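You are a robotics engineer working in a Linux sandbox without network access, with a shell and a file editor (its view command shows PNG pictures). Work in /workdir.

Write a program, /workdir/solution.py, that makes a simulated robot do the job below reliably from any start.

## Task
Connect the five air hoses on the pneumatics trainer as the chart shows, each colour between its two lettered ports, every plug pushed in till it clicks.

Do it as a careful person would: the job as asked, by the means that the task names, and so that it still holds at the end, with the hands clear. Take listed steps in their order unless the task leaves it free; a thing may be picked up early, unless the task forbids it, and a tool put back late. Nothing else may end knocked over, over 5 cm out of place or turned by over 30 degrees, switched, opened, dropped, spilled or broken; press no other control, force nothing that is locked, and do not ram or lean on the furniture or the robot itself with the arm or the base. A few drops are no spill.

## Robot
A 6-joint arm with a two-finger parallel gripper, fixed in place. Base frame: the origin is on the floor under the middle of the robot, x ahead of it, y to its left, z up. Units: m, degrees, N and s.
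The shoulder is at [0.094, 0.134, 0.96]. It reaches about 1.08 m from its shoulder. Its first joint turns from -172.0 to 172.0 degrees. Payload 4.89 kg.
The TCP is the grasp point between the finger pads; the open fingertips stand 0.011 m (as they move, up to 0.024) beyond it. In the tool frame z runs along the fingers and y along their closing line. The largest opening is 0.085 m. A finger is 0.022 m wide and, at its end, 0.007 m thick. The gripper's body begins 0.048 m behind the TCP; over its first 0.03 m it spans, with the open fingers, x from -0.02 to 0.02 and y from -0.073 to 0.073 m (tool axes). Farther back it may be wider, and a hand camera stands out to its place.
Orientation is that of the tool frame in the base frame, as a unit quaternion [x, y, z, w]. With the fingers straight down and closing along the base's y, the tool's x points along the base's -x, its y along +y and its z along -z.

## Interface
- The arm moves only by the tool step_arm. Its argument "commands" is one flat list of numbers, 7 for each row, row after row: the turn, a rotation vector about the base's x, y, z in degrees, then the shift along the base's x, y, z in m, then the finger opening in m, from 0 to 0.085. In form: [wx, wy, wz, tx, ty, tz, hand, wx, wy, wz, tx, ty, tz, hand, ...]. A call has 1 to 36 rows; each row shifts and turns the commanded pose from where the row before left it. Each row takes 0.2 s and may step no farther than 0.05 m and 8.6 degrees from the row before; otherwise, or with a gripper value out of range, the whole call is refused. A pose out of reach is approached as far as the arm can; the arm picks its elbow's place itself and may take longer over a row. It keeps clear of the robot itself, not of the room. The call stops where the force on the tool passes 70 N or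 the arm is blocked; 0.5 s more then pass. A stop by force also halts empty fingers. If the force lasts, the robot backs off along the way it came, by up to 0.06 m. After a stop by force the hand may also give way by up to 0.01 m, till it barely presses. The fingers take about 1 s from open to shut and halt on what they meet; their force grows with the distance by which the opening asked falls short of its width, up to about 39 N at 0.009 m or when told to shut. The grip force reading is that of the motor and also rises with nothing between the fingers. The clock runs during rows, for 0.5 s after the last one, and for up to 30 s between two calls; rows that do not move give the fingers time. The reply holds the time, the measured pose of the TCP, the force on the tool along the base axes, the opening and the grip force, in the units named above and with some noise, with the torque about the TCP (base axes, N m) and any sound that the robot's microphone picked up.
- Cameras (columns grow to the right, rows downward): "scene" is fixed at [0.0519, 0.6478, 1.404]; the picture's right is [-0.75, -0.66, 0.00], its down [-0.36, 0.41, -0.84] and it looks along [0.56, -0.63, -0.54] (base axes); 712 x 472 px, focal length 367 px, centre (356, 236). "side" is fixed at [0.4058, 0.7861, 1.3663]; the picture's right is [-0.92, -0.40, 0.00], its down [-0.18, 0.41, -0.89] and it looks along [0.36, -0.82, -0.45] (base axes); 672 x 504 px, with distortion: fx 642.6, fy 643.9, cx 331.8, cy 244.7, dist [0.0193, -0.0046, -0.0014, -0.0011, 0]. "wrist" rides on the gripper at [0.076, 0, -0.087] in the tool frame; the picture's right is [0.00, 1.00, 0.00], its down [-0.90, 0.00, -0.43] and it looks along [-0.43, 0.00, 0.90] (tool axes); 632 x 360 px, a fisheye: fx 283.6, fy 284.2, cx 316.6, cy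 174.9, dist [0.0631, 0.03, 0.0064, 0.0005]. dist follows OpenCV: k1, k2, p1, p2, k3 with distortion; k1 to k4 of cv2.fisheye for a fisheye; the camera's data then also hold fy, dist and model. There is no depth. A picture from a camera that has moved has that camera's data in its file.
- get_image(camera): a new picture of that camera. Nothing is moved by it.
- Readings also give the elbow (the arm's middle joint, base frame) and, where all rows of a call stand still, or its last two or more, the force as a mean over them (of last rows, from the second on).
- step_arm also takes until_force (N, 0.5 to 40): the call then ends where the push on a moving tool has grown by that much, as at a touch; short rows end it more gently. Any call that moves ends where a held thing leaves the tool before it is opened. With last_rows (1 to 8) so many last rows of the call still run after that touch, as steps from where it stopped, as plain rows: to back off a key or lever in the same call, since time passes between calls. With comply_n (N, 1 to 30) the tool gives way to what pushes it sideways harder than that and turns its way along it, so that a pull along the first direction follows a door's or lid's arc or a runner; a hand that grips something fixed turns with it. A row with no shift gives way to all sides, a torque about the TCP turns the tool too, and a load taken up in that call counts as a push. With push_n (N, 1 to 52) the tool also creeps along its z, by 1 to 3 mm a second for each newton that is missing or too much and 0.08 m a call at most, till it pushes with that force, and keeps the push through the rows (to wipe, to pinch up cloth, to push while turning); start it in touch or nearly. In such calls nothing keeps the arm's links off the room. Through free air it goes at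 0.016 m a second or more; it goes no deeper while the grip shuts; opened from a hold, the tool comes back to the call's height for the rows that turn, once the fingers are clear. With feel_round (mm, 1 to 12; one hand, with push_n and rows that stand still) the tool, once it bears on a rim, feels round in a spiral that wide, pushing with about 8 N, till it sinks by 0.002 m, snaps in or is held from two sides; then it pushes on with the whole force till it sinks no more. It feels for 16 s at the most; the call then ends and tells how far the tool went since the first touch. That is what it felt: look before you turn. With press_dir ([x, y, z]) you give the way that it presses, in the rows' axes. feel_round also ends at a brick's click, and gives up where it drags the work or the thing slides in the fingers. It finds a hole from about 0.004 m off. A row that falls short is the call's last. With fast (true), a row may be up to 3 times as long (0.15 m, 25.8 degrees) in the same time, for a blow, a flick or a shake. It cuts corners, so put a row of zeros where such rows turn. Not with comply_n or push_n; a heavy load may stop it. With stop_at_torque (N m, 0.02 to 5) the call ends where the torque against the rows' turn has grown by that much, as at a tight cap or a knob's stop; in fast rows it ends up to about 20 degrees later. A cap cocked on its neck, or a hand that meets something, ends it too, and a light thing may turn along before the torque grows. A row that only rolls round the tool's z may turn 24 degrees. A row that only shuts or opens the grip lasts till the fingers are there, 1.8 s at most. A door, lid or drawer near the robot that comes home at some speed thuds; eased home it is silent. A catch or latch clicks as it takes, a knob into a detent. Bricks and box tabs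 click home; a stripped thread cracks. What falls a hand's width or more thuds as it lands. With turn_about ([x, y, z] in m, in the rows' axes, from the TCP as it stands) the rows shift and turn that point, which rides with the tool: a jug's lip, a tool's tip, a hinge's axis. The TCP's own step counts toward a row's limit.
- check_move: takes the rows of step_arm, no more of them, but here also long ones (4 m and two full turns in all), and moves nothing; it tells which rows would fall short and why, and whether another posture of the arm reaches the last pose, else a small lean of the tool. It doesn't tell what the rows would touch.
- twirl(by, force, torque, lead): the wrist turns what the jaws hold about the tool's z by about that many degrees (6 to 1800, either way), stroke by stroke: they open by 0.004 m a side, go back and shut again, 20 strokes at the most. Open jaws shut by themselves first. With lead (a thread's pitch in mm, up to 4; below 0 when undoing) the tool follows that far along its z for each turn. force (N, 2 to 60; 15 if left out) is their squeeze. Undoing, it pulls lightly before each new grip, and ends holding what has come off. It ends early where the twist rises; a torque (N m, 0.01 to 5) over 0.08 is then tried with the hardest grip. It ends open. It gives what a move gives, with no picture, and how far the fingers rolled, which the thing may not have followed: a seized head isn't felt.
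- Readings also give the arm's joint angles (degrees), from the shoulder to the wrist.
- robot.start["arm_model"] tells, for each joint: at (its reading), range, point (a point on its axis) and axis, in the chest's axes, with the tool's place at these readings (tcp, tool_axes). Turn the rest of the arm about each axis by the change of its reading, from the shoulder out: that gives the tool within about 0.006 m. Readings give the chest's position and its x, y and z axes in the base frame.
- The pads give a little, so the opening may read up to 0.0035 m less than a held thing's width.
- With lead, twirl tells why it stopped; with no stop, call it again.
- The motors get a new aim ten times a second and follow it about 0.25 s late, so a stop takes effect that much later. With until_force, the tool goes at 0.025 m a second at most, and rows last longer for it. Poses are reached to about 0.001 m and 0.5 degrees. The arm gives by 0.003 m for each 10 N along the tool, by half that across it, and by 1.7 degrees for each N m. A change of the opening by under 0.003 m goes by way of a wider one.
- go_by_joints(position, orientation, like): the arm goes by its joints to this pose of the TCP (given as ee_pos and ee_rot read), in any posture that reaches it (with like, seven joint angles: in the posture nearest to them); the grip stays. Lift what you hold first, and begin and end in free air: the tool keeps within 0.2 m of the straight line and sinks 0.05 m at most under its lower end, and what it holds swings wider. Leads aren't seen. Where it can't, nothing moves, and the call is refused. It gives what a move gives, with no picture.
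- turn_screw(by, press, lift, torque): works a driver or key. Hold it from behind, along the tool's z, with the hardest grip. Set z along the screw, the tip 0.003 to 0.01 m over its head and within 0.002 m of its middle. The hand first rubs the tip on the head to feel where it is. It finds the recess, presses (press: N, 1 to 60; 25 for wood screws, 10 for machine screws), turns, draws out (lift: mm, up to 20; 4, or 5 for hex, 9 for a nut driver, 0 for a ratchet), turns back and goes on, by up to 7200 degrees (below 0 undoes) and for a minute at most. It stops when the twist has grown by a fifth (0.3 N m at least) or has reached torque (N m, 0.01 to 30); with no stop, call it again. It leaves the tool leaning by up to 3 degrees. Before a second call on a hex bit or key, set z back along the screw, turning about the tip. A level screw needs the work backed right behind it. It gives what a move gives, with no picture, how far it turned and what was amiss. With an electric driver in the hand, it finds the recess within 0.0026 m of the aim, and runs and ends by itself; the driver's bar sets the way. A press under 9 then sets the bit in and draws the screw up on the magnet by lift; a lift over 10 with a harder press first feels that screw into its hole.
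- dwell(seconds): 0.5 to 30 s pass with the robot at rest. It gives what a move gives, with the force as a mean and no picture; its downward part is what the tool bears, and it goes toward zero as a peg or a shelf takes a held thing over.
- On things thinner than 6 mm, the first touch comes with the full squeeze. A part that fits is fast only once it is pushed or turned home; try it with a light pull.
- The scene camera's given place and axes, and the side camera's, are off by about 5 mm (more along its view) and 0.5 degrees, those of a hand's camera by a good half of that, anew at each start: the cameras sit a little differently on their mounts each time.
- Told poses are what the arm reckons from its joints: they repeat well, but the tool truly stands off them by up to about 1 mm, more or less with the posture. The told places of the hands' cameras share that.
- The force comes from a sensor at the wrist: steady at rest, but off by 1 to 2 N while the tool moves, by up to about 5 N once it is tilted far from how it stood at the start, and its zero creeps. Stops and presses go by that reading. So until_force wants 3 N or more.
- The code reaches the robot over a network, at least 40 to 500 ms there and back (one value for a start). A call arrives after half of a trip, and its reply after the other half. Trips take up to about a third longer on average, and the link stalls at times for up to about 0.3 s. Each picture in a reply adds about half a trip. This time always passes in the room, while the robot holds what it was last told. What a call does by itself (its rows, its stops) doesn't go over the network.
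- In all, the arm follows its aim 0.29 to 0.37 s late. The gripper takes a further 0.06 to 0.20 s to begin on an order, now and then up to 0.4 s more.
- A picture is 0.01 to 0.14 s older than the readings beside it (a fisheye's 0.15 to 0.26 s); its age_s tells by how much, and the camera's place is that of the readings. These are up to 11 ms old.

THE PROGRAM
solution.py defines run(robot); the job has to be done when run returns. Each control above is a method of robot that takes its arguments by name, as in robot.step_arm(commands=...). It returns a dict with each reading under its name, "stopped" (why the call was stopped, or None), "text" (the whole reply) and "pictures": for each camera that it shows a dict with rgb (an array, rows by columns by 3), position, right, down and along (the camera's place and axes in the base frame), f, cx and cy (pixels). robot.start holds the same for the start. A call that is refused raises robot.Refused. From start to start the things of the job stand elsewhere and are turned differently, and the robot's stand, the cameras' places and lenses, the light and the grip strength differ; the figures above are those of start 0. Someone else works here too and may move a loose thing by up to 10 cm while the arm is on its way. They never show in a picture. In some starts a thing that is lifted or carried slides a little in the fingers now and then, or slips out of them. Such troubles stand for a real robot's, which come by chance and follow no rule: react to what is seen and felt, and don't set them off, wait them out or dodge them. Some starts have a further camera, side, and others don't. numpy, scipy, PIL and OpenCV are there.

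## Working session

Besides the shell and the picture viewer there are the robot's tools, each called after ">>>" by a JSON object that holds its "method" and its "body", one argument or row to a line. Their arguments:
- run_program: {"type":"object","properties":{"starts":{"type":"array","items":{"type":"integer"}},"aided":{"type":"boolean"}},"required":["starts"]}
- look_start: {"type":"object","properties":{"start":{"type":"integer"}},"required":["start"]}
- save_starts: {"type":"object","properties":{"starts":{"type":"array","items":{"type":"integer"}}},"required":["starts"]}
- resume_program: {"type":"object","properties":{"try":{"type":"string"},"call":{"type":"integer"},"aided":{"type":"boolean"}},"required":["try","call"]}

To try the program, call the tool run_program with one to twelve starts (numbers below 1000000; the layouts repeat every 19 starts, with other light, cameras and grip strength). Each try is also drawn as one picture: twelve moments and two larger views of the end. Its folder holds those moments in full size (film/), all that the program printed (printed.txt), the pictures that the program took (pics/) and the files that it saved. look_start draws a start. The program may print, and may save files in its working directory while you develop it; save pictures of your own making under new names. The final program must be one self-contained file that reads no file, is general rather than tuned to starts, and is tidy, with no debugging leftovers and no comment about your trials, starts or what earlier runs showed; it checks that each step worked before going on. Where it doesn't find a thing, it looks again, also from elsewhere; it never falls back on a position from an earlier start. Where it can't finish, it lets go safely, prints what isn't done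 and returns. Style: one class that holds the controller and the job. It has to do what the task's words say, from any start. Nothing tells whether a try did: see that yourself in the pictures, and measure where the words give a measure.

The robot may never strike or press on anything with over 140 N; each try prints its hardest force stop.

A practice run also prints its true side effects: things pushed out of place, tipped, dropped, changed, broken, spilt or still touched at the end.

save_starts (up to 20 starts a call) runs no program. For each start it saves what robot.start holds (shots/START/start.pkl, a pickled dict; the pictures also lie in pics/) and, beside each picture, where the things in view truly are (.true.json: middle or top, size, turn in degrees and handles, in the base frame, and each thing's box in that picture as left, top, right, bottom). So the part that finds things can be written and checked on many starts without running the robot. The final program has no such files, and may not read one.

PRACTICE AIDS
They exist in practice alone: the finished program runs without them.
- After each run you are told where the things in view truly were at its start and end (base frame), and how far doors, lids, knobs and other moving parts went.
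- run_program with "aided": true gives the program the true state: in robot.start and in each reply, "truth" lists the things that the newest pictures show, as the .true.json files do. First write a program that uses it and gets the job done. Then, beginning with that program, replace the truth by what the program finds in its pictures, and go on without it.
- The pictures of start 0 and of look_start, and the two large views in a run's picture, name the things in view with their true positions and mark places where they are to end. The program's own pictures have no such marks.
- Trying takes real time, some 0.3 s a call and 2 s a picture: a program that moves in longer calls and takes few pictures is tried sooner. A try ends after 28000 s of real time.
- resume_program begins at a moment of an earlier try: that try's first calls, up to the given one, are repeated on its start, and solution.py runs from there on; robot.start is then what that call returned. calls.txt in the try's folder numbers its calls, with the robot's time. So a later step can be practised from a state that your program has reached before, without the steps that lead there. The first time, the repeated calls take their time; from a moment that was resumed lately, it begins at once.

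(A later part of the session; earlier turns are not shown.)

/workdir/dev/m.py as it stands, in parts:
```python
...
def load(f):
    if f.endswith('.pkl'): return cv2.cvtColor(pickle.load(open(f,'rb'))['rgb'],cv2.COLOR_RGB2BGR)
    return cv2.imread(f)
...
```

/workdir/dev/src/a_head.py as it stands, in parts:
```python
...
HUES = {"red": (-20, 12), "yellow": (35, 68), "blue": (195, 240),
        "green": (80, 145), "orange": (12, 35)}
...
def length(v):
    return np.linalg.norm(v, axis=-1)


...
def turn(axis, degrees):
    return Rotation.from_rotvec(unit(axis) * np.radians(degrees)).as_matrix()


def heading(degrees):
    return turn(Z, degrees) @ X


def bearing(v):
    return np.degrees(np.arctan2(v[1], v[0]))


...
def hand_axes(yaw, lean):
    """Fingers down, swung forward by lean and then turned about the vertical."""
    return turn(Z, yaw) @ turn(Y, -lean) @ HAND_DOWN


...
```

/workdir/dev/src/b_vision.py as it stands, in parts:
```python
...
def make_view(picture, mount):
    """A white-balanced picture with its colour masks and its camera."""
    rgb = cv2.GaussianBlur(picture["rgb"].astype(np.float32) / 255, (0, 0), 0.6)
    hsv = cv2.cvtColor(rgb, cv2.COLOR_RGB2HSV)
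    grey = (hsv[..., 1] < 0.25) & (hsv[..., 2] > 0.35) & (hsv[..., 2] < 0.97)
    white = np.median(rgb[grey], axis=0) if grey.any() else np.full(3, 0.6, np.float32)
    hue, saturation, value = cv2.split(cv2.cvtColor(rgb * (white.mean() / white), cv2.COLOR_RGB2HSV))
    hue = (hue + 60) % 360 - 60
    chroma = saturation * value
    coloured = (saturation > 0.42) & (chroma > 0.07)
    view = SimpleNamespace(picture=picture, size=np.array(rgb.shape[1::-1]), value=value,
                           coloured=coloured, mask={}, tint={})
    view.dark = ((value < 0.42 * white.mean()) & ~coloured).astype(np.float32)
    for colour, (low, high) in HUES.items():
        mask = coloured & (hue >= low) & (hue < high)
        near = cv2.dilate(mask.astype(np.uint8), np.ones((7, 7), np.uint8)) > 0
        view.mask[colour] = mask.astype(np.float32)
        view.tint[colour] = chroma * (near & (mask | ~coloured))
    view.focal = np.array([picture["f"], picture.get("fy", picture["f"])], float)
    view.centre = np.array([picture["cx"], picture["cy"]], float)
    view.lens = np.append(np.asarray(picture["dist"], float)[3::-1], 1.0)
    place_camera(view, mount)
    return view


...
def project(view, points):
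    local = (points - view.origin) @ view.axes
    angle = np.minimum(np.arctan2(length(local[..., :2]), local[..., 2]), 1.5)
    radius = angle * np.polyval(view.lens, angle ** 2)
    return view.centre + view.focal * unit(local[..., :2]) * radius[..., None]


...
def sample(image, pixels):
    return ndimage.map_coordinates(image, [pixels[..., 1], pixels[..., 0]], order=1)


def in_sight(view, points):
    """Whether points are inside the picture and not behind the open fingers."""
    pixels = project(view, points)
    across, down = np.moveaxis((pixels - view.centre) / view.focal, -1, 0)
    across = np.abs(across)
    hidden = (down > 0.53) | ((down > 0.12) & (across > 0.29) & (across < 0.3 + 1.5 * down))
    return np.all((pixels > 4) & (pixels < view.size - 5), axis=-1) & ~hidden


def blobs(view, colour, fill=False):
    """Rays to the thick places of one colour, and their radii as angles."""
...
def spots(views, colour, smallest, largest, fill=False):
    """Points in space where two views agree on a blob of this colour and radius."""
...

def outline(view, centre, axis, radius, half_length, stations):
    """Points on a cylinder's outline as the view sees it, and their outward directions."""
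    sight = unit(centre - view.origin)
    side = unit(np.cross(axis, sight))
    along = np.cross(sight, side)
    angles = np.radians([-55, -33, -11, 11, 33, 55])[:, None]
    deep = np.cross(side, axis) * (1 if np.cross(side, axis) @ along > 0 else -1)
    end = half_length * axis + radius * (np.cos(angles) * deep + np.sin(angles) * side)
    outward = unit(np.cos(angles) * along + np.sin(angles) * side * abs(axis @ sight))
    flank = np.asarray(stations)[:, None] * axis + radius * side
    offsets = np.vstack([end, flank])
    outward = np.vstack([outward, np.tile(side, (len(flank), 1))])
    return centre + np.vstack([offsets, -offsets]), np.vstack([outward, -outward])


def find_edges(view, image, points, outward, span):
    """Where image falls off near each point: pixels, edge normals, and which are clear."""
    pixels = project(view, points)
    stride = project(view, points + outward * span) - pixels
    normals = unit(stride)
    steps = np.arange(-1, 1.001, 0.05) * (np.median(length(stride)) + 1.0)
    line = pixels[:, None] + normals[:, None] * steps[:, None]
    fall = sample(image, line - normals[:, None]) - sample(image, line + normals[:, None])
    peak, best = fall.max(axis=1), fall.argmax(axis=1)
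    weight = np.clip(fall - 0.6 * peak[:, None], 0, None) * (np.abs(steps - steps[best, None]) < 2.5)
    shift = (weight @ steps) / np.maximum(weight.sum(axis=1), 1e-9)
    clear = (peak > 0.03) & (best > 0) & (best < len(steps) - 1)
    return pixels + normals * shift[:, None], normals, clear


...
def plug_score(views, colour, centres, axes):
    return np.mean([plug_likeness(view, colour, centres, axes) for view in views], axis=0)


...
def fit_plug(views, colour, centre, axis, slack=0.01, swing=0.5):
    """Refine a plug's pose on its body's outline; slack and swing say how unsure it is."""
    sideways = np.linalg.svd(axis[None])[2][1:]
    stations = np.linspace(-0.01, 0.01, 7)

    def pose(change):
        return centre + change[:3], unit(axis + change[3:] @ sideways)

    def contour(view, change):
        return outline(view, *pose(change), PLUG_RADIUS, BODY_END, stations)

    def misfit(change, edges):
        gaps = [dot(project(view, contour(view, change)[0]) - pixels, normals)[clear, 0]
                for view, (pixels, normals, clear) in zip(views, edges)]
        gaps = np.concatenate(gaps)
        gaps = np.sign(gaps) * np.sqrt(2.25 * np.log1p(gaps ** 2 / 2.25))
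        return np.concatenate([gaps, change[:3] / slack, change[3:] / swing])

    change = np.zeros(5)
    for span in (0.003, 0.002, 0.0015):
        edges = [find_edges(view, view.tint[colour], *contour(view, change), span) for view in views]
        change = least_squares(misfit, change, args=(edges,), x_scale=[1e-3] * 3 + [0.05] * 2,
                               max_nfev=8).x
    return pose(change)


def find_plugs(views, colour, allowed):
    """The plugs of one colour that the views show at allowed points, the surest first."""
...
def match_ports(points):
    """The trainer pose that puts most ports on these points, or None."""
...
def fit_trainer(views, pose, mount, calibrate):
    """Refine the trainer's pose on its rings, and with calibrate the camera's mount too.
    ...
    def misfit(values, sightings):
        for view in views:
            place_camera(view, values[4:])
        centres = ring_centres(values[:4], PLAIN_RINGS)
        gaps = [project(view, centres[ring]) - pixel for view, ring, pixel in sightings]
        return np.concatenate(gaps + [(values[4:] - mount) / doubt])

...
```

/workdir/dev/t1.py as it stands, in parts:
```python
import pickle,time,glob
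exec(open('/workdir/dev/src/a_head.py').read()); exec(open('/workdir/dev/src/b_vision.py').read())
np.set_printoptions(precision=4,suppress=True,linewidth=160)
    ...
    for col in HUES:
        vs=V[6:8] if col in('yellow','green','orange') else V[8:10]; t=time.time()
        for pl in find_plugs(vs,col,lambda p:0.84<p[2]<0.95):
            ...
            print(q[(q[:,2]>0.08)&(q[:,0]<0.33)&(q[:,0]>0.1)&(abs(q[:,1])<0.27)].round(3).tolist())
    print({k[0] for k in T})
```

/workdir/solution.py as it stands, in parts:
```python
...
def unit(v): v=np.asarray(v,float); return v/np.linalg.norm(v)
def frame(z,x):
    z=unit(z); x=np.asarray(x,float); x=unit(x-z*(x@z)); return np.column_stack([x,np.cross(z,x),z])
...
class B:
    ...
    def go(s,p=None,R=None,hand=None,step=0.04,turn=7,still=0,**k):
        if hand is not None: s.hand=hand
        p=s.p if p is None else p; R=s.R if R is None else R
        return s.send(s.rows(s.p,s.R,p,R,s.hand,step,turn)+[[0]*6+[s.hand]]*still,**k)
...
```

View /workdir/v/m.png

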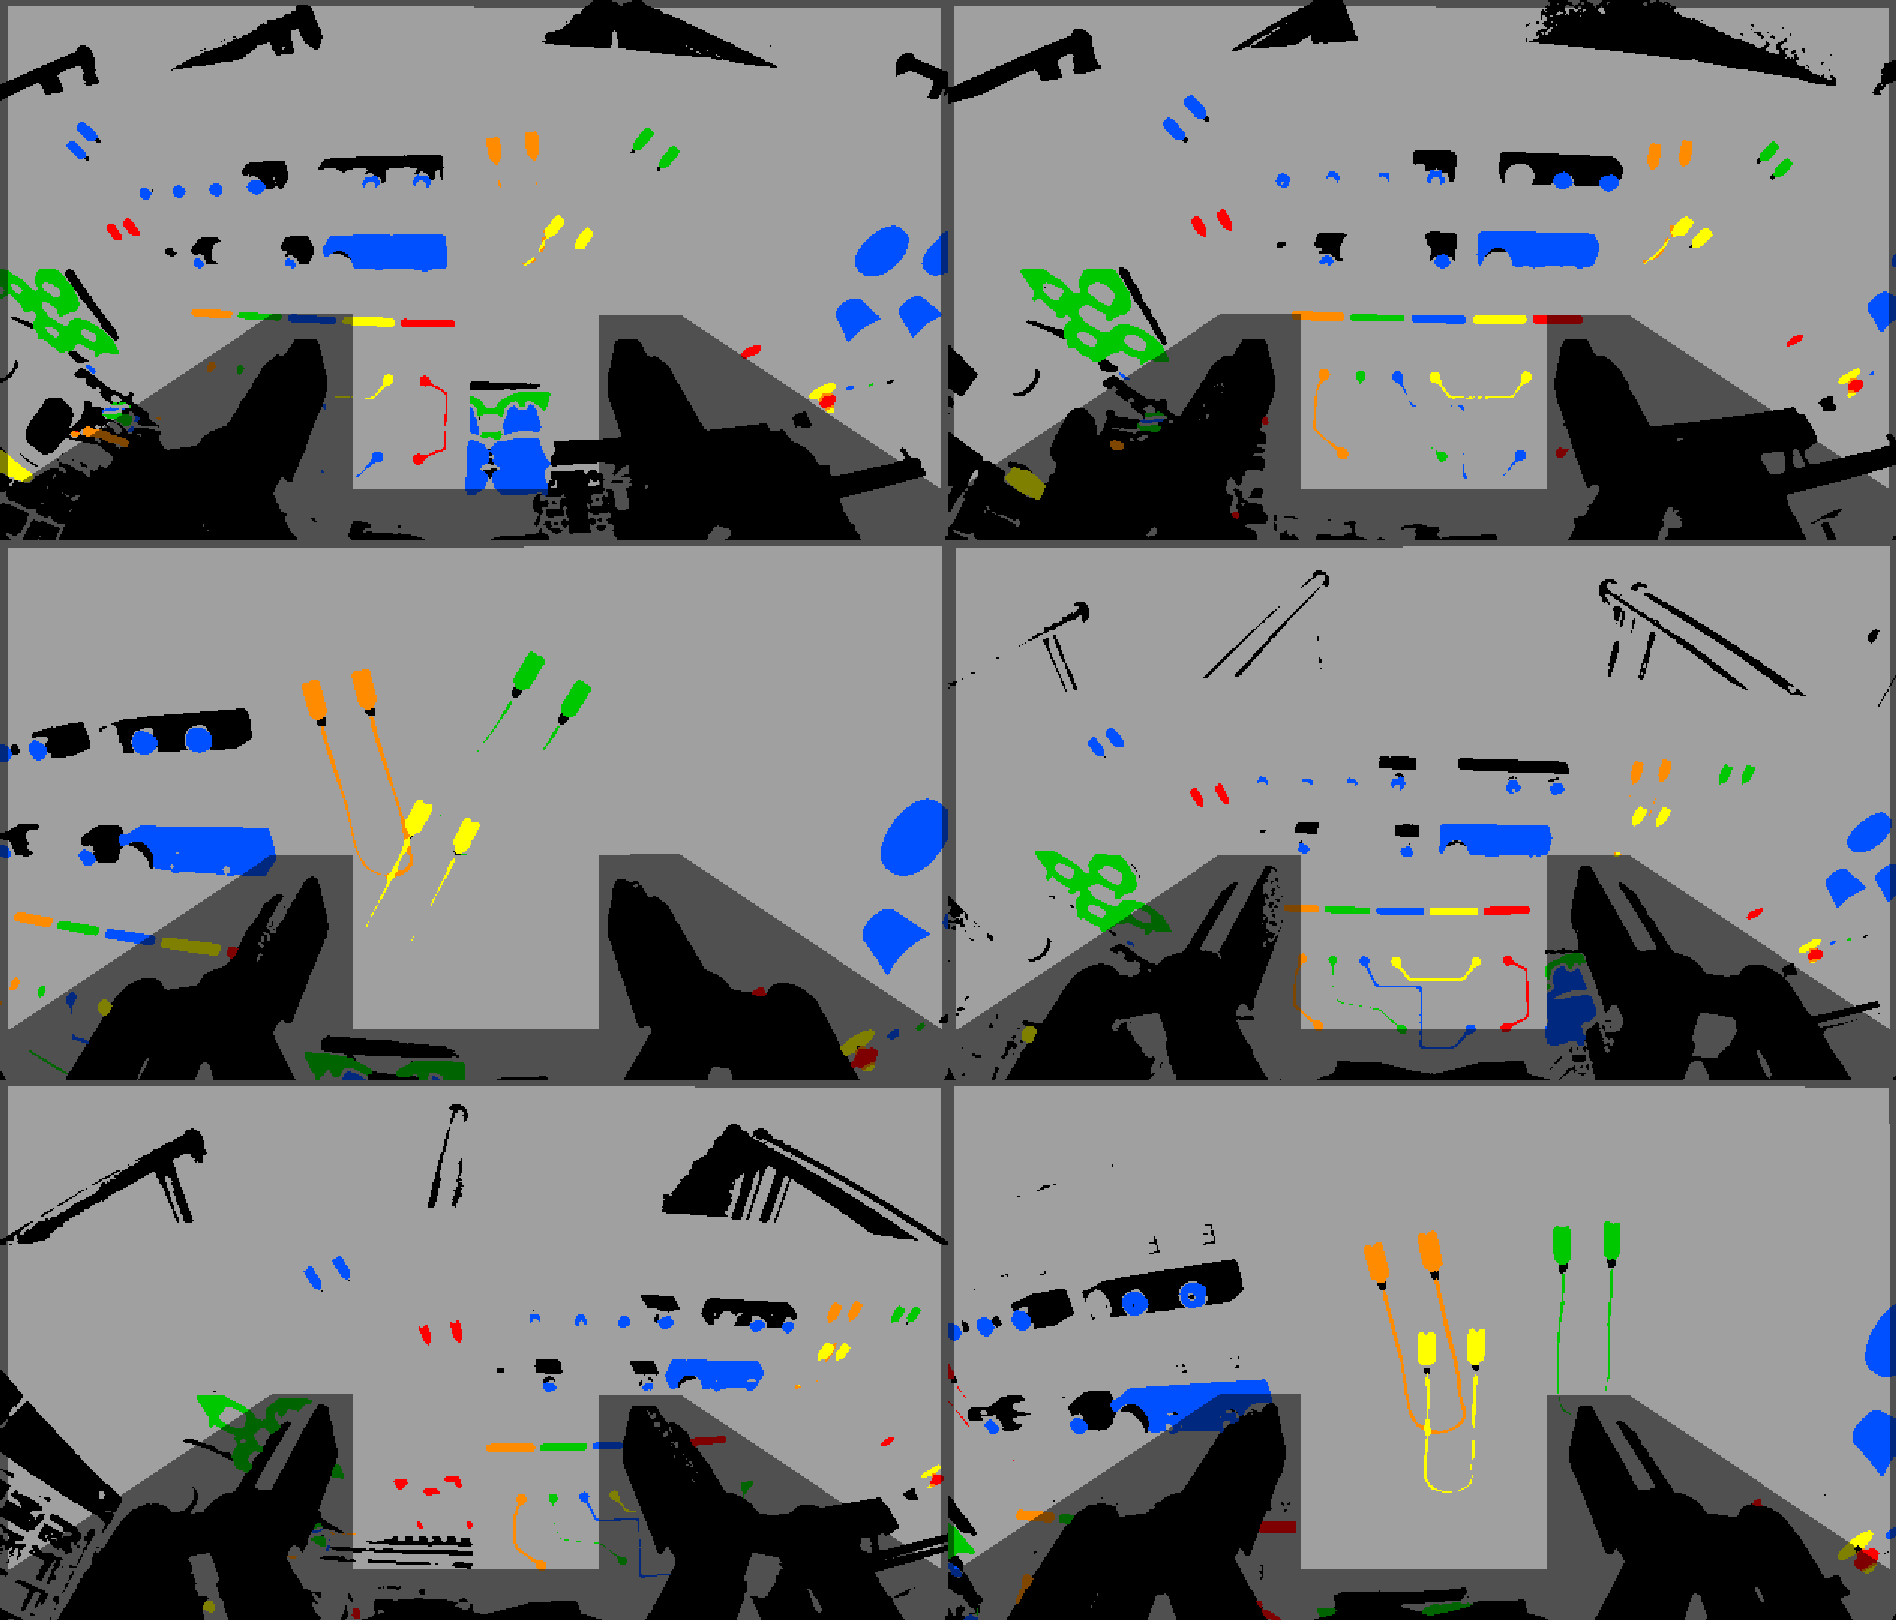

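```bash
cd /workdir; python3 - <<'E'
p='dev/src/b_vision.py'; s=open(p).read()
a=s.index("    coloured = (saturation > 0.42)"); b=s.index("    view.focal =")
s=s[:a]+'''    coloured = (saturation > 0.17) & (chroma > 0.085)
    view = SimpleNamespace(picture=picture, size=np.array(rgb.shape[1::-1]), value=value,
                           mask={}, tint={})
    nearby = np.ones((7, 7), np.uint8)
    for colour, (low, high) in HUES.items():
        own = coloured & (hue >= low) & (hue < high)
        strongest = cv2.dilate(chroma * own, nearby)
        limit = np.where(saturation > 0.55, 0.35, 0.5) * strongest
        view.mask[colour] = (own & (chroma > limit)).astype(np.float32)
        view.tint[colour] = chroma * ((strongest > 0) & (own | ~coloured))
    view.dark = np.clip((0.75 - value / white.mean()) / 0.3, 0, 1) * (sum(view.mask.values()) == 0)
'''+s[b:]
s=s.replace("(down > 0.12) & (across > 0.29) & (across < 0.3 + 1.5 * down)","(down > 0.12) & (across > 0.3) & (across < 0.32 + 1.15 * down)")
open(p,'w').write(s)
p='dev/t1.py'; s=open(p).read()
s=s.replace("vs=V[6:8] if","vs=[V[4],V[6],V[7]] if").replace("else V[8:10]","else [V[4],V[8],V[9]]").replace("    print({k[0] for k in T})\n","")
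open(p,'w').write(s)
E
python3 dev/t1.py
```

```text
005_start1 33 [ 0.7934  0.0963  0.8514 -4.3453] [((0.795, 0.096, 0.879), -94.0)] 1.0508487224578857
[ 0.7948  0.0965  0.8519 -4.3271] [ 0.0013  0.0016 -0.0029 -0.0003  0.0016  0.0022] 53 1.796170711517334
   8 [-0.13 -0.01] [0.05 0.07]   8 [-0.11 -0.  ] [0.1  0.14]   2 [-0.29  0.03] [0.   0.01]   8 [0.02 0.09] [0.12 0.11]   7 [-0.04 -0.01] [0.06 0.16]   6 [ 0.1 -0. ] [0.05 0.11]   4 [ 0.22 -0.02] [0.13 0.05]   4 [-0.01 -0.16] [0.12 0.09]   6 [ 0.14 -0.03] [0.06 0.04]
    red [0.6 0.6 1.9] [-0.9929 -0.0956  0.0703] 1.09 0.53
    red [-0.3  0.4  1.8] [-0.9959 -0.0856  0.0287] 1.07 0.53
    yellow [-0.5  0.6  5.6] [-0.9748 -0.223  -0.0022] 1.1 0.3
    yellow [ 268.  -286.4   46.8] [ 0.5539 -0.7245 -0.4103] 0.72 0.3
    blue [0.3 0.6 0.4] [-0.9963 -0.0832 -0.0205] 1.09 1.47
    blue [0.4 0.5 1.5] [-0.9921 -0.078  -0.0982] 1.05 1.47
    green [-0.1  0.5  2.6] [-0.9567  0.2533 -0.1437] 1.09 0.47
    green [-6.4  0.2 26.7] [-0.9193  0.2845 -0.2718] 0.92 0.47
    orange [-0.4  0.8  1.8] [-0.9977 -0.0664  0.0122] 1.1 0.43
    orange [-0.6  0.6  2.1] [-0.9978 -0.0652  0.0111] 1.09 0.43
005_start12 28 [ 0.7516 -0.104   0.8487  0.2262] [((0.747, -0.102, 0.879), -90.0)] 0.8832993507385254
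[ 0.7484 -0.1023  0.8508 -0.2522] [-0.0011 -0.0069 -0.0027  0.0043 -0.0021 -0.0008] 50 1.6134917736053467
   8 [ 0.18 -0.3 ] [0.09 0.09]   8 [-0.25  0.3 ] [0.12 0.16]   2 [-0.08  0.2 ] [0.09 0.01]   8 [-0.11  0.1 ] [0.2  0.14]   8 [0.11 0.03] [0.48 0.12]   6 [0.1  0.15] [0.1  0.08]   4 [ 0.27 -0.25] [0.11 0.12]   6 [-0.12 -0.38] [0.09 0.1 ]
    red [ 2.1 -1.2 -0.2] [-0.9741 -0.2177  0.0606] 1.05 0.57
    red [ 1.4 -1.1  0.8] [-0.9736 -0.2282  0.0043] 1.05 0.57
[[0.199, 0.161, 0.113], [0.249, 0.156, 0.195]]
    yellow [0.6 0.5 1.2] [-0.9092  0.4145  0.0386] 1.04 0.63
    yellow [-0.1  0.4  0.7] [-0.8859  0.4638  0.0014] 1.02 0.63
[[0.198, 0.113, 0.114], [0.202, -0.001, 0.109]]
    blue [ 1.6 -1.3  0.5] [-0.8451 -0.5295 -0.0733] 1.07 1.87
    blue [ 1.3 -0.9  0.6] [-0.8379 -0.541  -0.073 ] 1.07 1.87
[[0.248, 0.103, 0.196], [0.193, -0.048, 0.115], [0.1, 0.139, 0.259]]
    green [0.3 1.1 0.1] [-0.874   0.4839 -0.0453] 1.1 0.47
    green [-0.1  1.  -0.6] [-0.8734  0.4854 -0.0399] 1.09 0.47
[[0.265, 0.255, 0.113], [0.201, -0.096, 0.109], [0.265, 0.007, 0.186], [0.227, 0.231, 0.137]]
    orange [0.5 1.4 0.8] [-0.9869 -0.1612 -0.001 ] 1.08 0.39
    orange [-0.1  0.9  0.6] [-0.9879 -0.1553  0.0011] 1.05 0.39
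[[0.195, -0.141, 0.113], [0.251, -0.116, 0.193]]
005_start16 28 [ 0.7573 -0.1115  0.8474 -1.4569] [((0.754, -0.114, 0.879), -92.0)] 0.6296553611755371
[ 0.7551 -0.1131  0.8517 -2.0329] [-0.0028 -0.0068 -0.0052  0.0009 -0.0015 -0.0019] 56 1.4389100074768066
   8 [0.01 0.  ] [0.05 0.04]   8 [-0.16  0.01] [0.1  0.13]   2 [-0.07  0.05] [0.02 0.02]   7 [-0.12 -0.05] [0.09 0.09]   8 [0.13 0.01] [0.2  0.16]   7 [-0.09  0.1 ] [0.13 0.11]   4 [ 0.44 -0.13] [0.11 0.05]   6 [ 0.01 -0.02] [0.08 0.11]   6 [ 0.03 -0.03] [0.19 0.16]
    red [0.2 0.6 1.2] [-0.8893  0.4561  0.0323] 1.05 0.35
    red [0.5 1.2 1.1] [-0.8912  0.4526  0.0308] 1.04 0.35
    yellow [0.8 1.4 1.7] [-0.9969  0.0058 -0.0782] 1.08 0.41
    yellow [0.7 1.4 1.7] [-0.9964  0.0149 -0.084 ] 1.08 0.41
    blue [1.6 0.6 1.2] [-0.8412  0.5407  0.0064] 0.99 2.17
    blue [0.8 0.5 0.8] [-0.8392  0.5416 -0.0501] 0.97 2.17
    green [-0.   0.8  0. ] [-0.8925 -0.451   0.0034] 1.09 0.5
    green [-0.2  1.5 -0.2] [-0.8949 -0.4463 -0.0005] 1.08 0.5
    orange [-0.1  1.8  1.4] [-0.999   0.0432 -0.0074] 1.09 0.64
    orange [0.4 1.8 1.5] [-0.999   0.0456 -0.003 ] 1.08 0.64
005_start18 29 [ 0.828   0.0961  0.8506 -1.6835] [((0.831, 0.095, 0.879), -91.0)] 0.7748818397521973
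[ 0.8299  0.0951  0.8509 -1.2167] [-0.0011 -0.0015 -0.0032 -0.0008  0.0014  0.0016] 57 1.5268054008483887
   8 [-0.16  0.08] [0.07 0.15]   8 [-0.18 -0.22] [0.09 0.2 ]   2 [-0.26  0.53] [0.03 0.01]   8 [-0.14  0.06] [0.08 0.1 ]   7 [ 0.18 -0.07] [0.1 0.2]   6 [-0.03  0.35] [0.07 0.18]   6 [ 0.39 -0.46] [0.07 0.13]   6 [-0.18  0.09] [0.11 0.09]   6 [ 0.32 -0.09] [0.08 0.04]
    red [0.7 0.1 1. ] [-0.9746 -0.184  -0.1273] 1.09 0.45
    red [ 0.1 -0.4  1. ] [-0.9767 -0.1433 -0.1596] 1.09 0.45
[[0.28, 0.151, 0.193], [0.225, 0.152, 0.113]]
    yellow [-1.6 -0.4  1.3] [-0.9689  0.1248 -0.2139] 1.09 0.52
    yellow [-1.3 -0.8  1.5] [-0.9856  0.0507  0.1611] 1.06 0.52
[[0.232, -0.008, 0.112], [0.227, 0.104, 0.114]]
    blue [-0.5 -0.3 -0.5] [-0.9464 -0.3223 -0.0211] 1.09 0.68
    blue [-0.6 -0.4 -0.6] [-0.9447 -0.3271  0.0246] 1.09 0.68
[[0.268, 0.095, 0.2], [0.223, -0.055, 0.119]]
    green [ 220.4 -539.    47.2] [-0.506   0.7491  0.4276] 0.68 0.23
[[0.231, -0.102, 0.114], [0.279, 0.001, 0.195], [0.113, -0.087, 0.106]]
    orange [-0.5 -0.4  1.4] [-0.9904 -0.0839 -0.1103] 1.09 0.6
    orange [-0.4  0.4  1.5] [-0.9894 -0.0733 -0.1253] 1.09 0.6
[[0.231, -0.148, 0.113], [0.277, -0.12, 0.197]]
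```

```bash
cd /workdir; python3 - <<'E'
p='dev/src/b_vision.py'; s=open(p).read()
a=s.index("def outline("); b=s.index("def find_edges(")
s=s[:a]+'''def outline(view, centre, axis, radius, half_length, stations):
    """Points on a cylinder's outline as the view sees it, and their outward directions.

    Each point of the second half lies opposite its mate in the first.
    """
    sight = unit(centre - view.origin)
    side = unit(np.cross(axis, sight))
    along = np.cross(sight, side)
    deep = np.cross(side, axis) * (1 if np.cross(side, axis) @ along > 0 else -1)
    angles = np.radians([-55, -33, -11, 11, 33, 55])[:, None]
    end = half_length * axis + radius * (np.cos(angles) * deep + np.sin(angles) * side)
    shaft = np.asarray(stations)[:, None] * axis
    outward = np.vstack([unit(np.cos(angles) * along + np.sin(angles) * side * abs(axis @ sight)),
                         np.tile(side, (len(shaft), 1))])
    offsets = np.vstack([end, shaft + radius * side, -end, shaft - radius * side])
    return centre + offsets, np.vstack([outward, -outward])


'''+s[b:]
a=s.index("    def misfit(change, edges):"); b=s.index("    change = np.zeros(5)")
s=s[:a]+'''    def misfit(change, edges):
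        misses = []
        for view, (pixels, normals, clear) in zip(views, edges):
            gaps = dot(project(view, contour(view, change)[0]) - pixels, normals).reshape(2, -1)
            misses.append((gaps[0] - gaps[1])[clear.reshape(2, -1).all(axis=0)])
        misses = np.concatenate(misses)
        misses = np.sign(misses) * np.sqrt(4 * np.log1p(misses ** 2 / 4))
        return np.concatenate([misses, change[:3] / slack, change[3:] / swing])

'''+s[b:]
s=s.replace("    view.focal =","""    relief = cv2.morphologyEx(value, cv2.MORPH_GRADIENT, np.ones((3, 3), np.uint8))
    view.mask["other"] = (relief > 0.1 * white.mean()).astype(np.float32)
    view.focal =""")
s+='''def read_dots(dots):
    """The chart's circuit from (colour, point) dots in the trainer's frame, or None.

    Returns the two ports of each colour, and each port's dot.
    """
    points = np.reshape([point for _, point in dots], (-1, 3))
    on_sheet = np.zeros(len(points), bool)
    for a, b, c in itertools.combinations(points, 3):
        normal = np.cross(b - a, c - a)
        if length(normal) > 0.008 and abs(unit(normal)[0]) > 0.6:
            near = np.abs((points - a) @ unit(normal)) < 0.01
            on_sheet = near if near.sum() > on_sheet.sum() else on_sheet
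    dots = sorted(itertools.compress(dots, on_sheet), key=lambda item: -item[1][2])
    upper, lower = dots[:len(BACK_ROW)], dots[len(BACK_ROW):]
    if len(lower) != len(FRONT_ROW) or upper[-1][1][2] - lower[0][1][2] < 0.04:
        return None
    named = {}
    for names, row in ((BACK_ROW, upper), (FRONT_ROW, lower)):
        named.update(zip(names, sorted(row, key=lambda item: -item[1][1])))
    circuit = {colour: [name for name in named if named[name][0] == colour] for colour in HUES}
    if any(len(ports) != 2 for ports in circuit.values()):
        return None
    return circuit, {name: point for name, (_, point) in named.items()}


def plug_marks(view, colour, centre, axis):
    """Where along this line a held plug's hose ends and its body begins and ends, or None."""
    stations = np.arange(-0.045, 0.035, 0.0001)
    side = unit(np.cross(axis, centre - view.origin))
    strip = centre + stations[:, None] * axis + np.linspace(-1e-3, 1e-3, 5)[:, None, None] * side
    profile = sample(view.tint[colour], project(view, strip)).mean(axis=0)
    runs, _ = ndimage.label(profile > 0.45 * np.median(profile[np.abs(stations) < 0.008]))
    body = np.flatnonzero((runs == runs[np.abs(stations).argmin()]) & (runs > 0))
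    if len(body) < 150 or body[0] < 150:
        return None
    slope = ndimage.gaussian_filter1d(profile, 4, order=1)

    def edge(near, sign, window):
        index = np.arange(max(near - window, 0), min(near + window, len(slope)))
        rise = sign * slope[index]
        weight = np.clip(rise - 0.5 * rise.max(), 0, None) * (np.abs(index - index[rise.argmax()]) < 15)
        return stations[index] @ weight / weight.sum() if weight.sum() > 0 else np.nan

    return np.array([edge(body[0] - 100, 1, 35), edge(body[0], 1, 25), edge(body[0] + 265, -1, 35)])


'''
open(p,'w').write(s)
E
cat > dev/src/c_arm.py <<'E'
# ------------------------------------------------------------ arm and obstacles

def measure_arm(start):
    """The arm's link lengths and joint ranges, from the model that the robot gives."""
    model = start["arm_model"]
    point, axis = np.array(model["point"]), np.array(model["axis"])
    to_tool = np.array(model["tcp"]) - point[5]
    return SimpleNamespace(
        base=np.array(start["chest position"]) + point[0],
        upper=length(np.cross(point[3] - point[1], axis[1])),
        fore=length(np.cross(point[4] - point[3], axis[1])),
        offset=(point[5] - point[0]) @ axis[1],
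        wrist=abs(to_tool @ axis[5]), tool=to_tool @ axis[6], ranges=np.array(model["range"]))


def arm_spheres(arm, position, axes):
    """Spheres (x, y, z, radius) round the wrist and forearm, or None out of easy reach."""
    hub = position - arm.tool * axes[:, 2] - arm.base
    swing = bearing(hub) - np.degrees(np.arcsin(min(arm.offset / length(hub[:2]), 1.0)))
    ahead, left = heading(swing), heading(swing + 90)
    link = unit(np.cross(left, axes[:, 2]))
    knuckle = hub + arm.wrist * link
    end = knuckle - arm.offset * left
    reach = length(end)
    if not 0.25 < reach < arm.upper + arm.fore - 0.008 or abs(left @ axes[:, 2]) > 0.92:
        return None
    slope = np.arctan2(end[2], end @ ahead) + np.arccos(
        (arm.upper ** 2 + reach ** 2 - arm.fore ** 2) / (2 * arm.upper * reach))
    elbow = arm.upper * (np.cos(slope) * ahead + np.sin(slope) * Z)
    roll = np.degrees(np.arctan2(np.cross(link, axes[:, 0]) @ axes[:, 2], link @ axes[:, 0]))
    if abs(roll) > arm.ranges[-1, 1] - 10:
        return None
    centres = np.vstack([np.linspace(hub + 0.09 * axes[:, 2], hub - 0.03 * axes[:, 2], 5),
                         np.linspace(hub, knuckle + 0.03 * link, 5),
                         np.linspace(knuckle, end - 0.03 * left, 6), np.linspace(end, elbow, 10)])
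    return np.column_stack([centres + arm.base, np.full(len(centres), 0.06)])


def hand_spheres(opening):
    """Spheres (x, y, z, radius) that cover the hand and its camera, in the tool frame."""
    def block(xs, ys, zs, radius, spacing):
        ticks = [np.linspace(a, b, int(np.ceil(abs(b - a) / spacing)) + 1) for a, b in (xs, ys, zs)]
        return [point + (radius,) for point in itertools.product(*ticks)]

    gap = opening / 2
    finger = np.array(
        block((-0.011, 0.011), (gap, gap + 0.007), (-0.012, FINGERTIP), 0.0, 0.008)
        + block((-0.009, 0.009), (gap + 0.012,) * 2, (-0.012, 0.011), 0.003, 0.009)
        + block((-0.016, 0.016), (gap + 0.003, gap + 0.03), (-0.04, -0.02), 0.005, 0.011)
        + block((-0.018, 0.018), (0.005, max(0.056, gap + 0.03)), (-0.09, -0.045), 0.006, 0.012))
    angles = np.linspace(0, 2 * np.pi, 18, endpoint=False)
    body = [(0.036 * np.cos(a), 0.036 * np.sin(a), z, 0.007)
            for a in angles for z in np.linspace(-0.15, -0.095, 5)]
    connector = block((-0.054, -0.04), (-0.014, 0.014), (-0.12, -0.085), 0.006, 0.014)
    camera = block((0.083, 0.083), (-0.005, 0.005), (-0.1, -0.1), 0.023, 0.01)
    stalk = np.linspace((0.04, 0, -0.127, 0.011), (0.07, 0, -0.108, 0.011), 4)
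    return np.vstack([finger, finger * [1, -1, 1, 1], body, connector, camera, stalk])


def make_box(origin, axes, xs, ys, zs):
    limits = np.array([xs, ys, zs], float)
    return origin + axes @ limits.mean(axis=1), axes, np.ptp(limits, axis=1) / 2


def box_distance(box, points):
    centre, axes, half = box
    beyond = np.abs((points - centre) @ axes) - half
    return length(np.maximum(beyond, 0)) + np.minimum(beyond.max(axis=-1), 0)


def blend(start, end, fractions):
    """Tool poses between two, with the roll never passing through the wrist's far side."""
    def split(axes):
        hinge = np.cross(-Z, axes[:, 2])
        tilt = unit(hinge) * np.arctan2(length(hinge), -axes[2, 2])
        return np.append(tilt, bearing(-Rotation.from_rotvec(-tilt).apply(axes[:, 0])))

    first, last = split(start[1]), split(end[1])
    poses = []
    for fraction in fractions:
        mixed = first + fraction * (last - first)
        poses.append((start[0] + fraction * (end[0] - start[0]),
                      Rotation.from_rotvec(mixed[:3]).as_matrix() @ hand_axes(mixed[3], 0)))
    return poses


def pose_steps(poses):
    """Turn (degrees) and shift from each pose to the next, as step_arm takes them."""
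    return np.array([np.concatenate([Rotation.from_matrix(b[1] @ a[1].T).as_rotvec(degrees=True),
                                     b[0] - a[0]]) for a, b in zip(poses, poses[1:])])


def step_count(start, end, stride, degrees):
    steps = pose_steps(blend(start, end, np.linspace(0, 1, 7)))
    return int(6 * max(length(steps[:, :3]).max() / degrees, length(steps[0, 3:]) / stride)) + 1


def grip_pose(centre, axis, slant, roll=0.0, bite=0.0055):
    """The tool pose that pinches a rod with the lower corners of the pads.

    The hand leans back over the rod's tail by slant and sideways by roll; the
    corners reach bite beyond its axis.
    """
    above = turn(axis, roll) @ unit(Z - 0.05 * X * abs(axis[2]) - axis * axis[2])
    above = unit(above - axis * (above @ axis))
    cos, sin = np.cos(np.radians(slant)), np.sin(np.radians(slant))
    x, z = cos * axis + sin * above, sin * axis - cos * above
    steepness = max(abs(sin / cos), 1e-6)
    along_tip = min(bite / steepness, 2 * FINGER_HALF_WIDTH * cos)
    way = 1.0 if slant >= 0 else -1.0
    corner = centre - bite * above - way * axis * (along_tip - bite * steepness) / 2
    return corner + way * FINGER_HALF_WIDTH * x - FINGERTIP * z, np.column_stack([x, np.cross(z, x), z])


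def raised(pose, height):
    return pose[0] + height * Z, pose[1]


E
cat > dev/src/d_job.py <<'E'
# ----------------------------------------------------------------------- job

HANG = 0.25          # how far the free plug of a lifted hose hangs under the held one
TAIL_REACH = 0.235   # how far from the first port the free plug is laid down
CRUISE = 0.24        # height over the table at which the fingers clear connected hoses
CELL = 0.002
ATTEMPTS = 14


class HoseJob:
    """Controls the arm and connects the hoses.  A step that fails raises RuntimeError."""

    def __init__(self, robot):
        self.robot = robot
        self.arm = measure_arm(robot.start)
        self.note(robot.start)
        self.opening = WIDE_OPEN
        self.hands = {}
        self.mount = np.zeros(6)
        self.trainer = None
        self.table = None
        self.chart = []
        self.circuit = {}
        self.filled = {}
        self.whereabouts = {}
        self.attempts = dict.fromkeys(HUES, 0)
        self.held = None

    # ---- moving

    def note(self, reply):
        self.reply = reply
        self.pose = np.array(reply["ee_pos"], float), Rotation.from_quat(reply["ee_rot"]).as_matrix()

    def send(self, steps, **options):
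        """Run the steps; returns why they were stopped, if they were."""
        rows = np.column_stack([steps, np.full(len(steps), self.opening)])
        for first in range(0, len(rows), 36):
            self.note(self.robot.step_arm(commands=rows[first:first + 36].ravel().tolist(), **options))
            if self.held and self.reply["width"] < 0.6 * self.held.width:
                self.held = None
                raise RuntimeError("it slipped out of the fingers")
            if self.reply["stopped"]:
                break
        return self.reply["stopped"]

    def move(self, *poses, stride=0.04, rest=2):
        """Go straight through the poses, easing in and out."""
        stops = [self.pose, *poses]
        counts = [step_count(a, b, stride, 7.5) for a, b in zip(stops, stops[1:])]
        bounds = np.concatenate([[0], np.cumsum(counts)])
        progress = np.cumsum(np.convolve(np.ones(bounds[-1]), np.ones(5 if self.held else 1)))
        track = [self.pose]
        for done in progress * bounds[-1] / progress[-1]:
            leg = min(np.searchsorted(bounds, done) - 1, len(counts) - 1)
            track += blend(stops[leg], stops[leg + 1], [(done - bounds[leg]) / counts[leg]])
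        stopped = self.send(np.vstack([pose_steps(track), np.zeros((rest, 6))]))
        if stopped or length(self.pose[0] - poses[-1][0]) > 0.01:
            raise RuntimeError(f"the arm did not get there: {stopped}")

    def creep(self, shift, force, stride=0.001):
        """Shift the tool until it meets this force; tells whether it did."""
        count = int(length(shift) / stride) + 1
        return bool(self.send(np.tile(np.append(np.zeros(3), shift / count), (count, 1)),
                              until_force=force))

    def set_fingers(self, opening):
        self.opening = opening
        self.send(np.zeros((2, 6)))

    def travel(self, pose):
        """Go to a pose through free air, if need be by way of higher ones."""
        def over(stop, height):
            top = np.append(stop[0][:2], max(stop[0][2], self.table + height))
            return [(top, stop[1]), (top, self.carry_axes(top)), (top - 0.08 * X, self.carry_axes(top))]

        routes = [[pose]]
        for height in (0.12, CRUISE + 0.02, CRUISE + 0.12):
            ups, downs = over(self.pose, height), over(pose, height)
            routes += [[stop, pose] for stop in downs + ups]
            routes += [[up, down, pose] for up in ups for down in downs]
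        for mind_hoses in (True, False):
            for route in routes if mind_hoses else routes[::-1]:
                if self.route_is_free([self.pose] + route, mind_hoses):
                    return self.move(*route)
        raise RuntimeError("no free way for the arm")

    def carry_axes(self, position):
        return hand_axes(0.7 * bearing(position - self.arm.base), 25)

    # ---- the room as the planner knows it

    def on_trainer(self, x, y, z=0.0):
        return self.trainer[:3] + turn(Z, self.trainer[3]) @ (x, y, z)

    def from_trainer(self, points):
        return (points - self.trainer[:3]) @ turn(Z, self.trainer[3])

    def mouth(self, port):
        return self.on_trainer(*PORTS[port], PORT_HEIGHT)

    def obstacles(self):
        parts = [((-0.111, 0.111), (-0.211, 0.211), (-0.02, 0.0115)),   # board
                 ((-0.062, -0.028), (-0.178, 0.021), (0, 0.044)),       # main valve
                 ((-0.062, -0.028), (0.057, 0.188), (0, 0.044)),        # start valve
                 ((-0.063, -0.027), (0.06, 0.096), (0, 0.059)),         # its button, with room to spare
                 ((0.041, 0.079), (0.042, 0.19), (0, 0.044)),           # air supply
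                 ((0.044, 0.076), (0.05, 0.082), (0, 0.059)),           # its gauge
                 ((0.042, 0.078), (-0.195, 0.023), (0, 0.044))]         # cylinder
        parts += [((x - 0.009, x + 0.009), (y - 0.009, y + 0.009),
                   (0, PORT_HEIGHT + (0.045 if name in self.filled else 0.0)))
                  for name, (x, y) in PORTS.items() if not (self.held and name == self.held.port)]
        axes = turn(Z, self.trainer[3])
        return [make_box(self.trainer[:3], axes, *part) for part in parts] + self.chart

    def body_spheres(self, pose, opening):
        links = arm_spheres(self.arm, *pose)
        if links is None:
            return None
        if opening not in self.hands:
            self.hands[opening] = hand_spheres(max(opening, 2 * PLUG_RADIUS))
        hand = self.hands[opening]
        return np.vstack([np.column_stack([pose[0] + hand[:, :3] @ pose[1].T, hand[:, 3]]), links])

    def clearance(self, pose, opening, extra=()):
        """The room between the robot and all hard things; below zero where it cannot be."""
        spheres = self.body_spheres(pose, opening)
        if spheres is None:
            return -1.0
        points = spheres[:, :3]
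        height = points[:, 2] - self.table
        gaps = [height + 0.001, np.maximum(self.on_map(self.bulk, points), height - 0.055)]
        gaps += [box_distance(box, points) for box in [*self.obstacles(), *extra]]
        return np.min(np.min(gaps, axis=0) - spheres[:, 3])

    def hose_space(self):
        """Boxes round the room that connected hoses may take up."""
        sides = [PORTS[port][1] for port in self.filled]
        return [make_box(self.trainer[:3], turn(Z, self.trainer[3]), (-0.13, 0.13),
                         (min(sides) - 0.07, max(sides) + 0.07), (0, CRUISE - 0.05))] if sides else []

    def route_is_free(self, route, mind_hoses=False):
        extra = self.hose_space() if mind_hoses else []
        least = min(0.01, min(self.clearance(end, self.opening, extra) for end in (route[0], route[-1])) - 0.001)
        least = max(least, -0.1)
        for start, end in zip(route, route[1:]):
            fractions = np.linspace(0, 1, step_count(start, end, 0.02, 8) + 1)[1:]
            if any(self.clearance(pose, self.opening, extra) < least for pose in blend(start, end, fractions)):
                return False
        return True

    def start_map(self):
        """A grid over the table round the trainer that tells where each colour lies."""
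        self.corner = self.trainer[:2] - (0.26, 0.85)
        self.cells = self.corner + CELL * np.moveaxis(np.indices((340, 850)), 0, -1)
        self.litter = {name: np.zeros(self.cells.shape[:2], bool) for name in [*HUES, "other"]}
        self.bulk = np.ones(self.cells.shape[:2])

    def update_map(self, views):
        floor = np.dstack([self.cells, np.full(self.cells.shape[:2], self.table)])
        seen = np.array([in_sight(view, floor) & (length(floor - view.origin) < 0.5) for view in views])
        fresh = seen.sum(axis=0) >= 2
        unseen = ~seen[:, fresh]
        layers = [[project(view, floor[fresh] + height * Z) for view in views]
                  for height in (0.0, 0.003, 0.006, 0.01, 0.014, 0.018)]
        for name, grid in self.litter.items():
            hits = [[sample(view.mask[name], pixels) > 0.2 for view, pixels in zip(views, layer)]
                    for layer in layers]
            grid[fresh] = (np.array(hits) | unseen).all(axis=1).any(axis=0)
        local = self.from_trainer(floor)
        beside = np.abs(local[..., 1]) > 0.26
        dense = np.any([cv2.blur(self.litter[colour].astype(np.float32), (35, 35)) > 0.55
                        for colour in HUES], axis=0) & beside
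        self.bulk = self.distances(dense) - 0.035

    def distances(self, grid):
        return CELL * np.minimum(cv2.distanceTransform((~grid).astype(np.uint8), cv2.DIST_L2, 5), 500)

    def litter_distances(self, names):
        return self.distances(np.any([self.litter[name] for name in names], axis=0))

    def on_map(self, grid, points):
        index = np.moveaxis((np.atleast_2d(points)[..., :2] - self.corner) / CELL, -1, 0)
        return ndimage.map_coordinates(grid, index, order=1, mode="nearest")

    # ---- looking

    def look(self):
        return make_view(self.robot.get_image(camera="wrist")["pictures"]["wrist"], self.mount)

    def look_from(self, eye, target, yaw=None):
        """A picture of target, with the camera as near to eye as is safe."""
        self.opening = WIDE_OPEN
        inward = -unit((eye - self.arm.base) * (1, 1, 0))
        yaw = 0.5 * bearing(-inward) if yaw is None else yaw
        offsets = sorted(itertools.product(np.arange(0, 0.3, 0.025), np.arange(0, 0.2, 0.03)), key=sum)
        for back, up in offsets:
            place = eye + back * inward + up * Z
            sight = target - place
            lean = np.degrees(np.arctan2(sight @ heading(yaw), -sight[2]))
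            for below_middle in (15, 3):
                axes = hand_axes(yaw, np.clip(lean - below_middle, -20, 50))
                pose = place - axes @ CAMERA_IN_HAND, axes
                if self.clearance(pose, WIDE_OPEN, self.hose_space()) > 0.015:
                    self.travel(pose)
                    return self.look()
        raise RuntimeError("no place to look from")

    def find_trainer(self):
        """Look over the table from well above until the pattern of the ports shows."""
        views = []
        self.move((np.append(self.pose[0][:2], max(self.pose[0][2], self.arm.base[2] + 0.24)), self.pose[1]))
        for x, y in ((0.55, 0.1), (0.57, -0.08), (0.66, 0.02), (0.6, 0.28), (0.6, -0.26), (0.42, 0.0)):
            self.move((self.arm.base + (x, y, 0.24), hand_axes(0, 12)))
            views.append(self.look())
            pose = match_ports(spots(views[-3:], "blue", 0.004, 0.011, fill=True))
            if pose is not None:
                pose, _, agreeing = fit_trainer(views[-3:], pose, self.mount, calibrate=True)
                if agreeing >= 9:
                    self.trainer, self.table = pose, pose[2]
                    return views[-3:]
        raise RuntimeError("the trainer was not found")

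    def read_chart(self):
        """Read which ports each colour joins, and note where the chart stands."""
        axes = turn(Z, self.trainer[3])
        self.chart = [make_box(self.trainer[:3], axes, (0.1, 0.45), (-0.3, 0.3), (0, 0.29))]
        views = []
        for x, y, z in ((-0.16, -0.07, 0.36), (-0.16, 0.07, 0.36), (-0.1, -0.04, 0.29), (-0.08, 0.1, 0.33),
                        (-0.08, -0.1, 0.38), (-0.2, 0.03, 0.3)):
            views.append(self.look_from(self.on_trainer(x, y, z), self.on_trainer(0.13, 0, 0.08), self.trainer[3]))
            dots = [(colour, point) for colour in HUES
                    for point in self.from_trainer(spots(views[-2:], colour, 0.0055, 0.012))
                    if 0.1 < point[0] < 0.42 and abs(point[1]) < 0.3 and 0.085 < point[2] < 0.25]
            reading = read_dots(dots)
            if reading:
                break
        else:
            raise RuntimeError("the chart could not be read")
        self.circuit, dots = reading
        rise = np.mean([dots[name] for name in BACK_ROW], 0) - np.mean([dots[name] for name in FRONT_ROW], 0)
        skew = bearing(dots["E"] - dots["K"] + dots["A"] - dots["D"]) - 90
        lean = np.arctan2(rise @ heading(skew), rise[2])
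        middle = (dots["E"] + dots["K"]) / 2 - 0.007 * Y
        foot = self.on_trainer(*(middle - middle[2] * (Z + np.tan(lean) * heading(skew))))
        axes = axes @ turn(Z, skew)
        self.chart = [make_box(foot, axes @ turn(Y, np.degrees(lean)), (-0.006, 0.02), (-0.218, 0.218), (0, 0.325)),
                      make_box(foot, axes, (0.1, 0.22), (-0.2, 0.2), (0, 0.17))]
        return views

    def survey(self):
        """Find the trainer, the chart and the hoses, and calibrate the camera on the ports."""
        views = self.find_trainer()
        self.start_map()
        views += self.read_chart()
        for eye, yaw in (((-0.03, 0.13, 0.28), -75), ((-0.18, 0.08, 0.17), 0), ((-0.18, -0.08, 0.17), 0),
                         ((-0.04, 0.0, 0.25), 0), ((-0.03, -0.13, 0.28), 75)):
            views.append(self.look_from(self.on_trainer(*eye), self.on_trainer(-0.02, 0, PORT_HEIGHT), yaw))
        self.trainer, self.mount, agreeing = fit_trainer(views, self.trainer, self.mount, calibrate=True)
        if agreeing < 25:
            raise RuntimeError("the ports were not seen well enough")
        self.table = self.trainer[2]
        for side in (-1, 1):
            self.scan(self.on_trainer(0.03, 0.39 * side), Y, HUES, height=0.3)

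    def is_loose_place(self, point):
        """Whether a plug seen here can be a loose one: not on the chart, in a block or in a port."""
        x, y, z = self.from_trainer(point)
        if not (-0.3 < x < 0.3 and abs(y) < 0.8 and -0.002 < z < 0.14):
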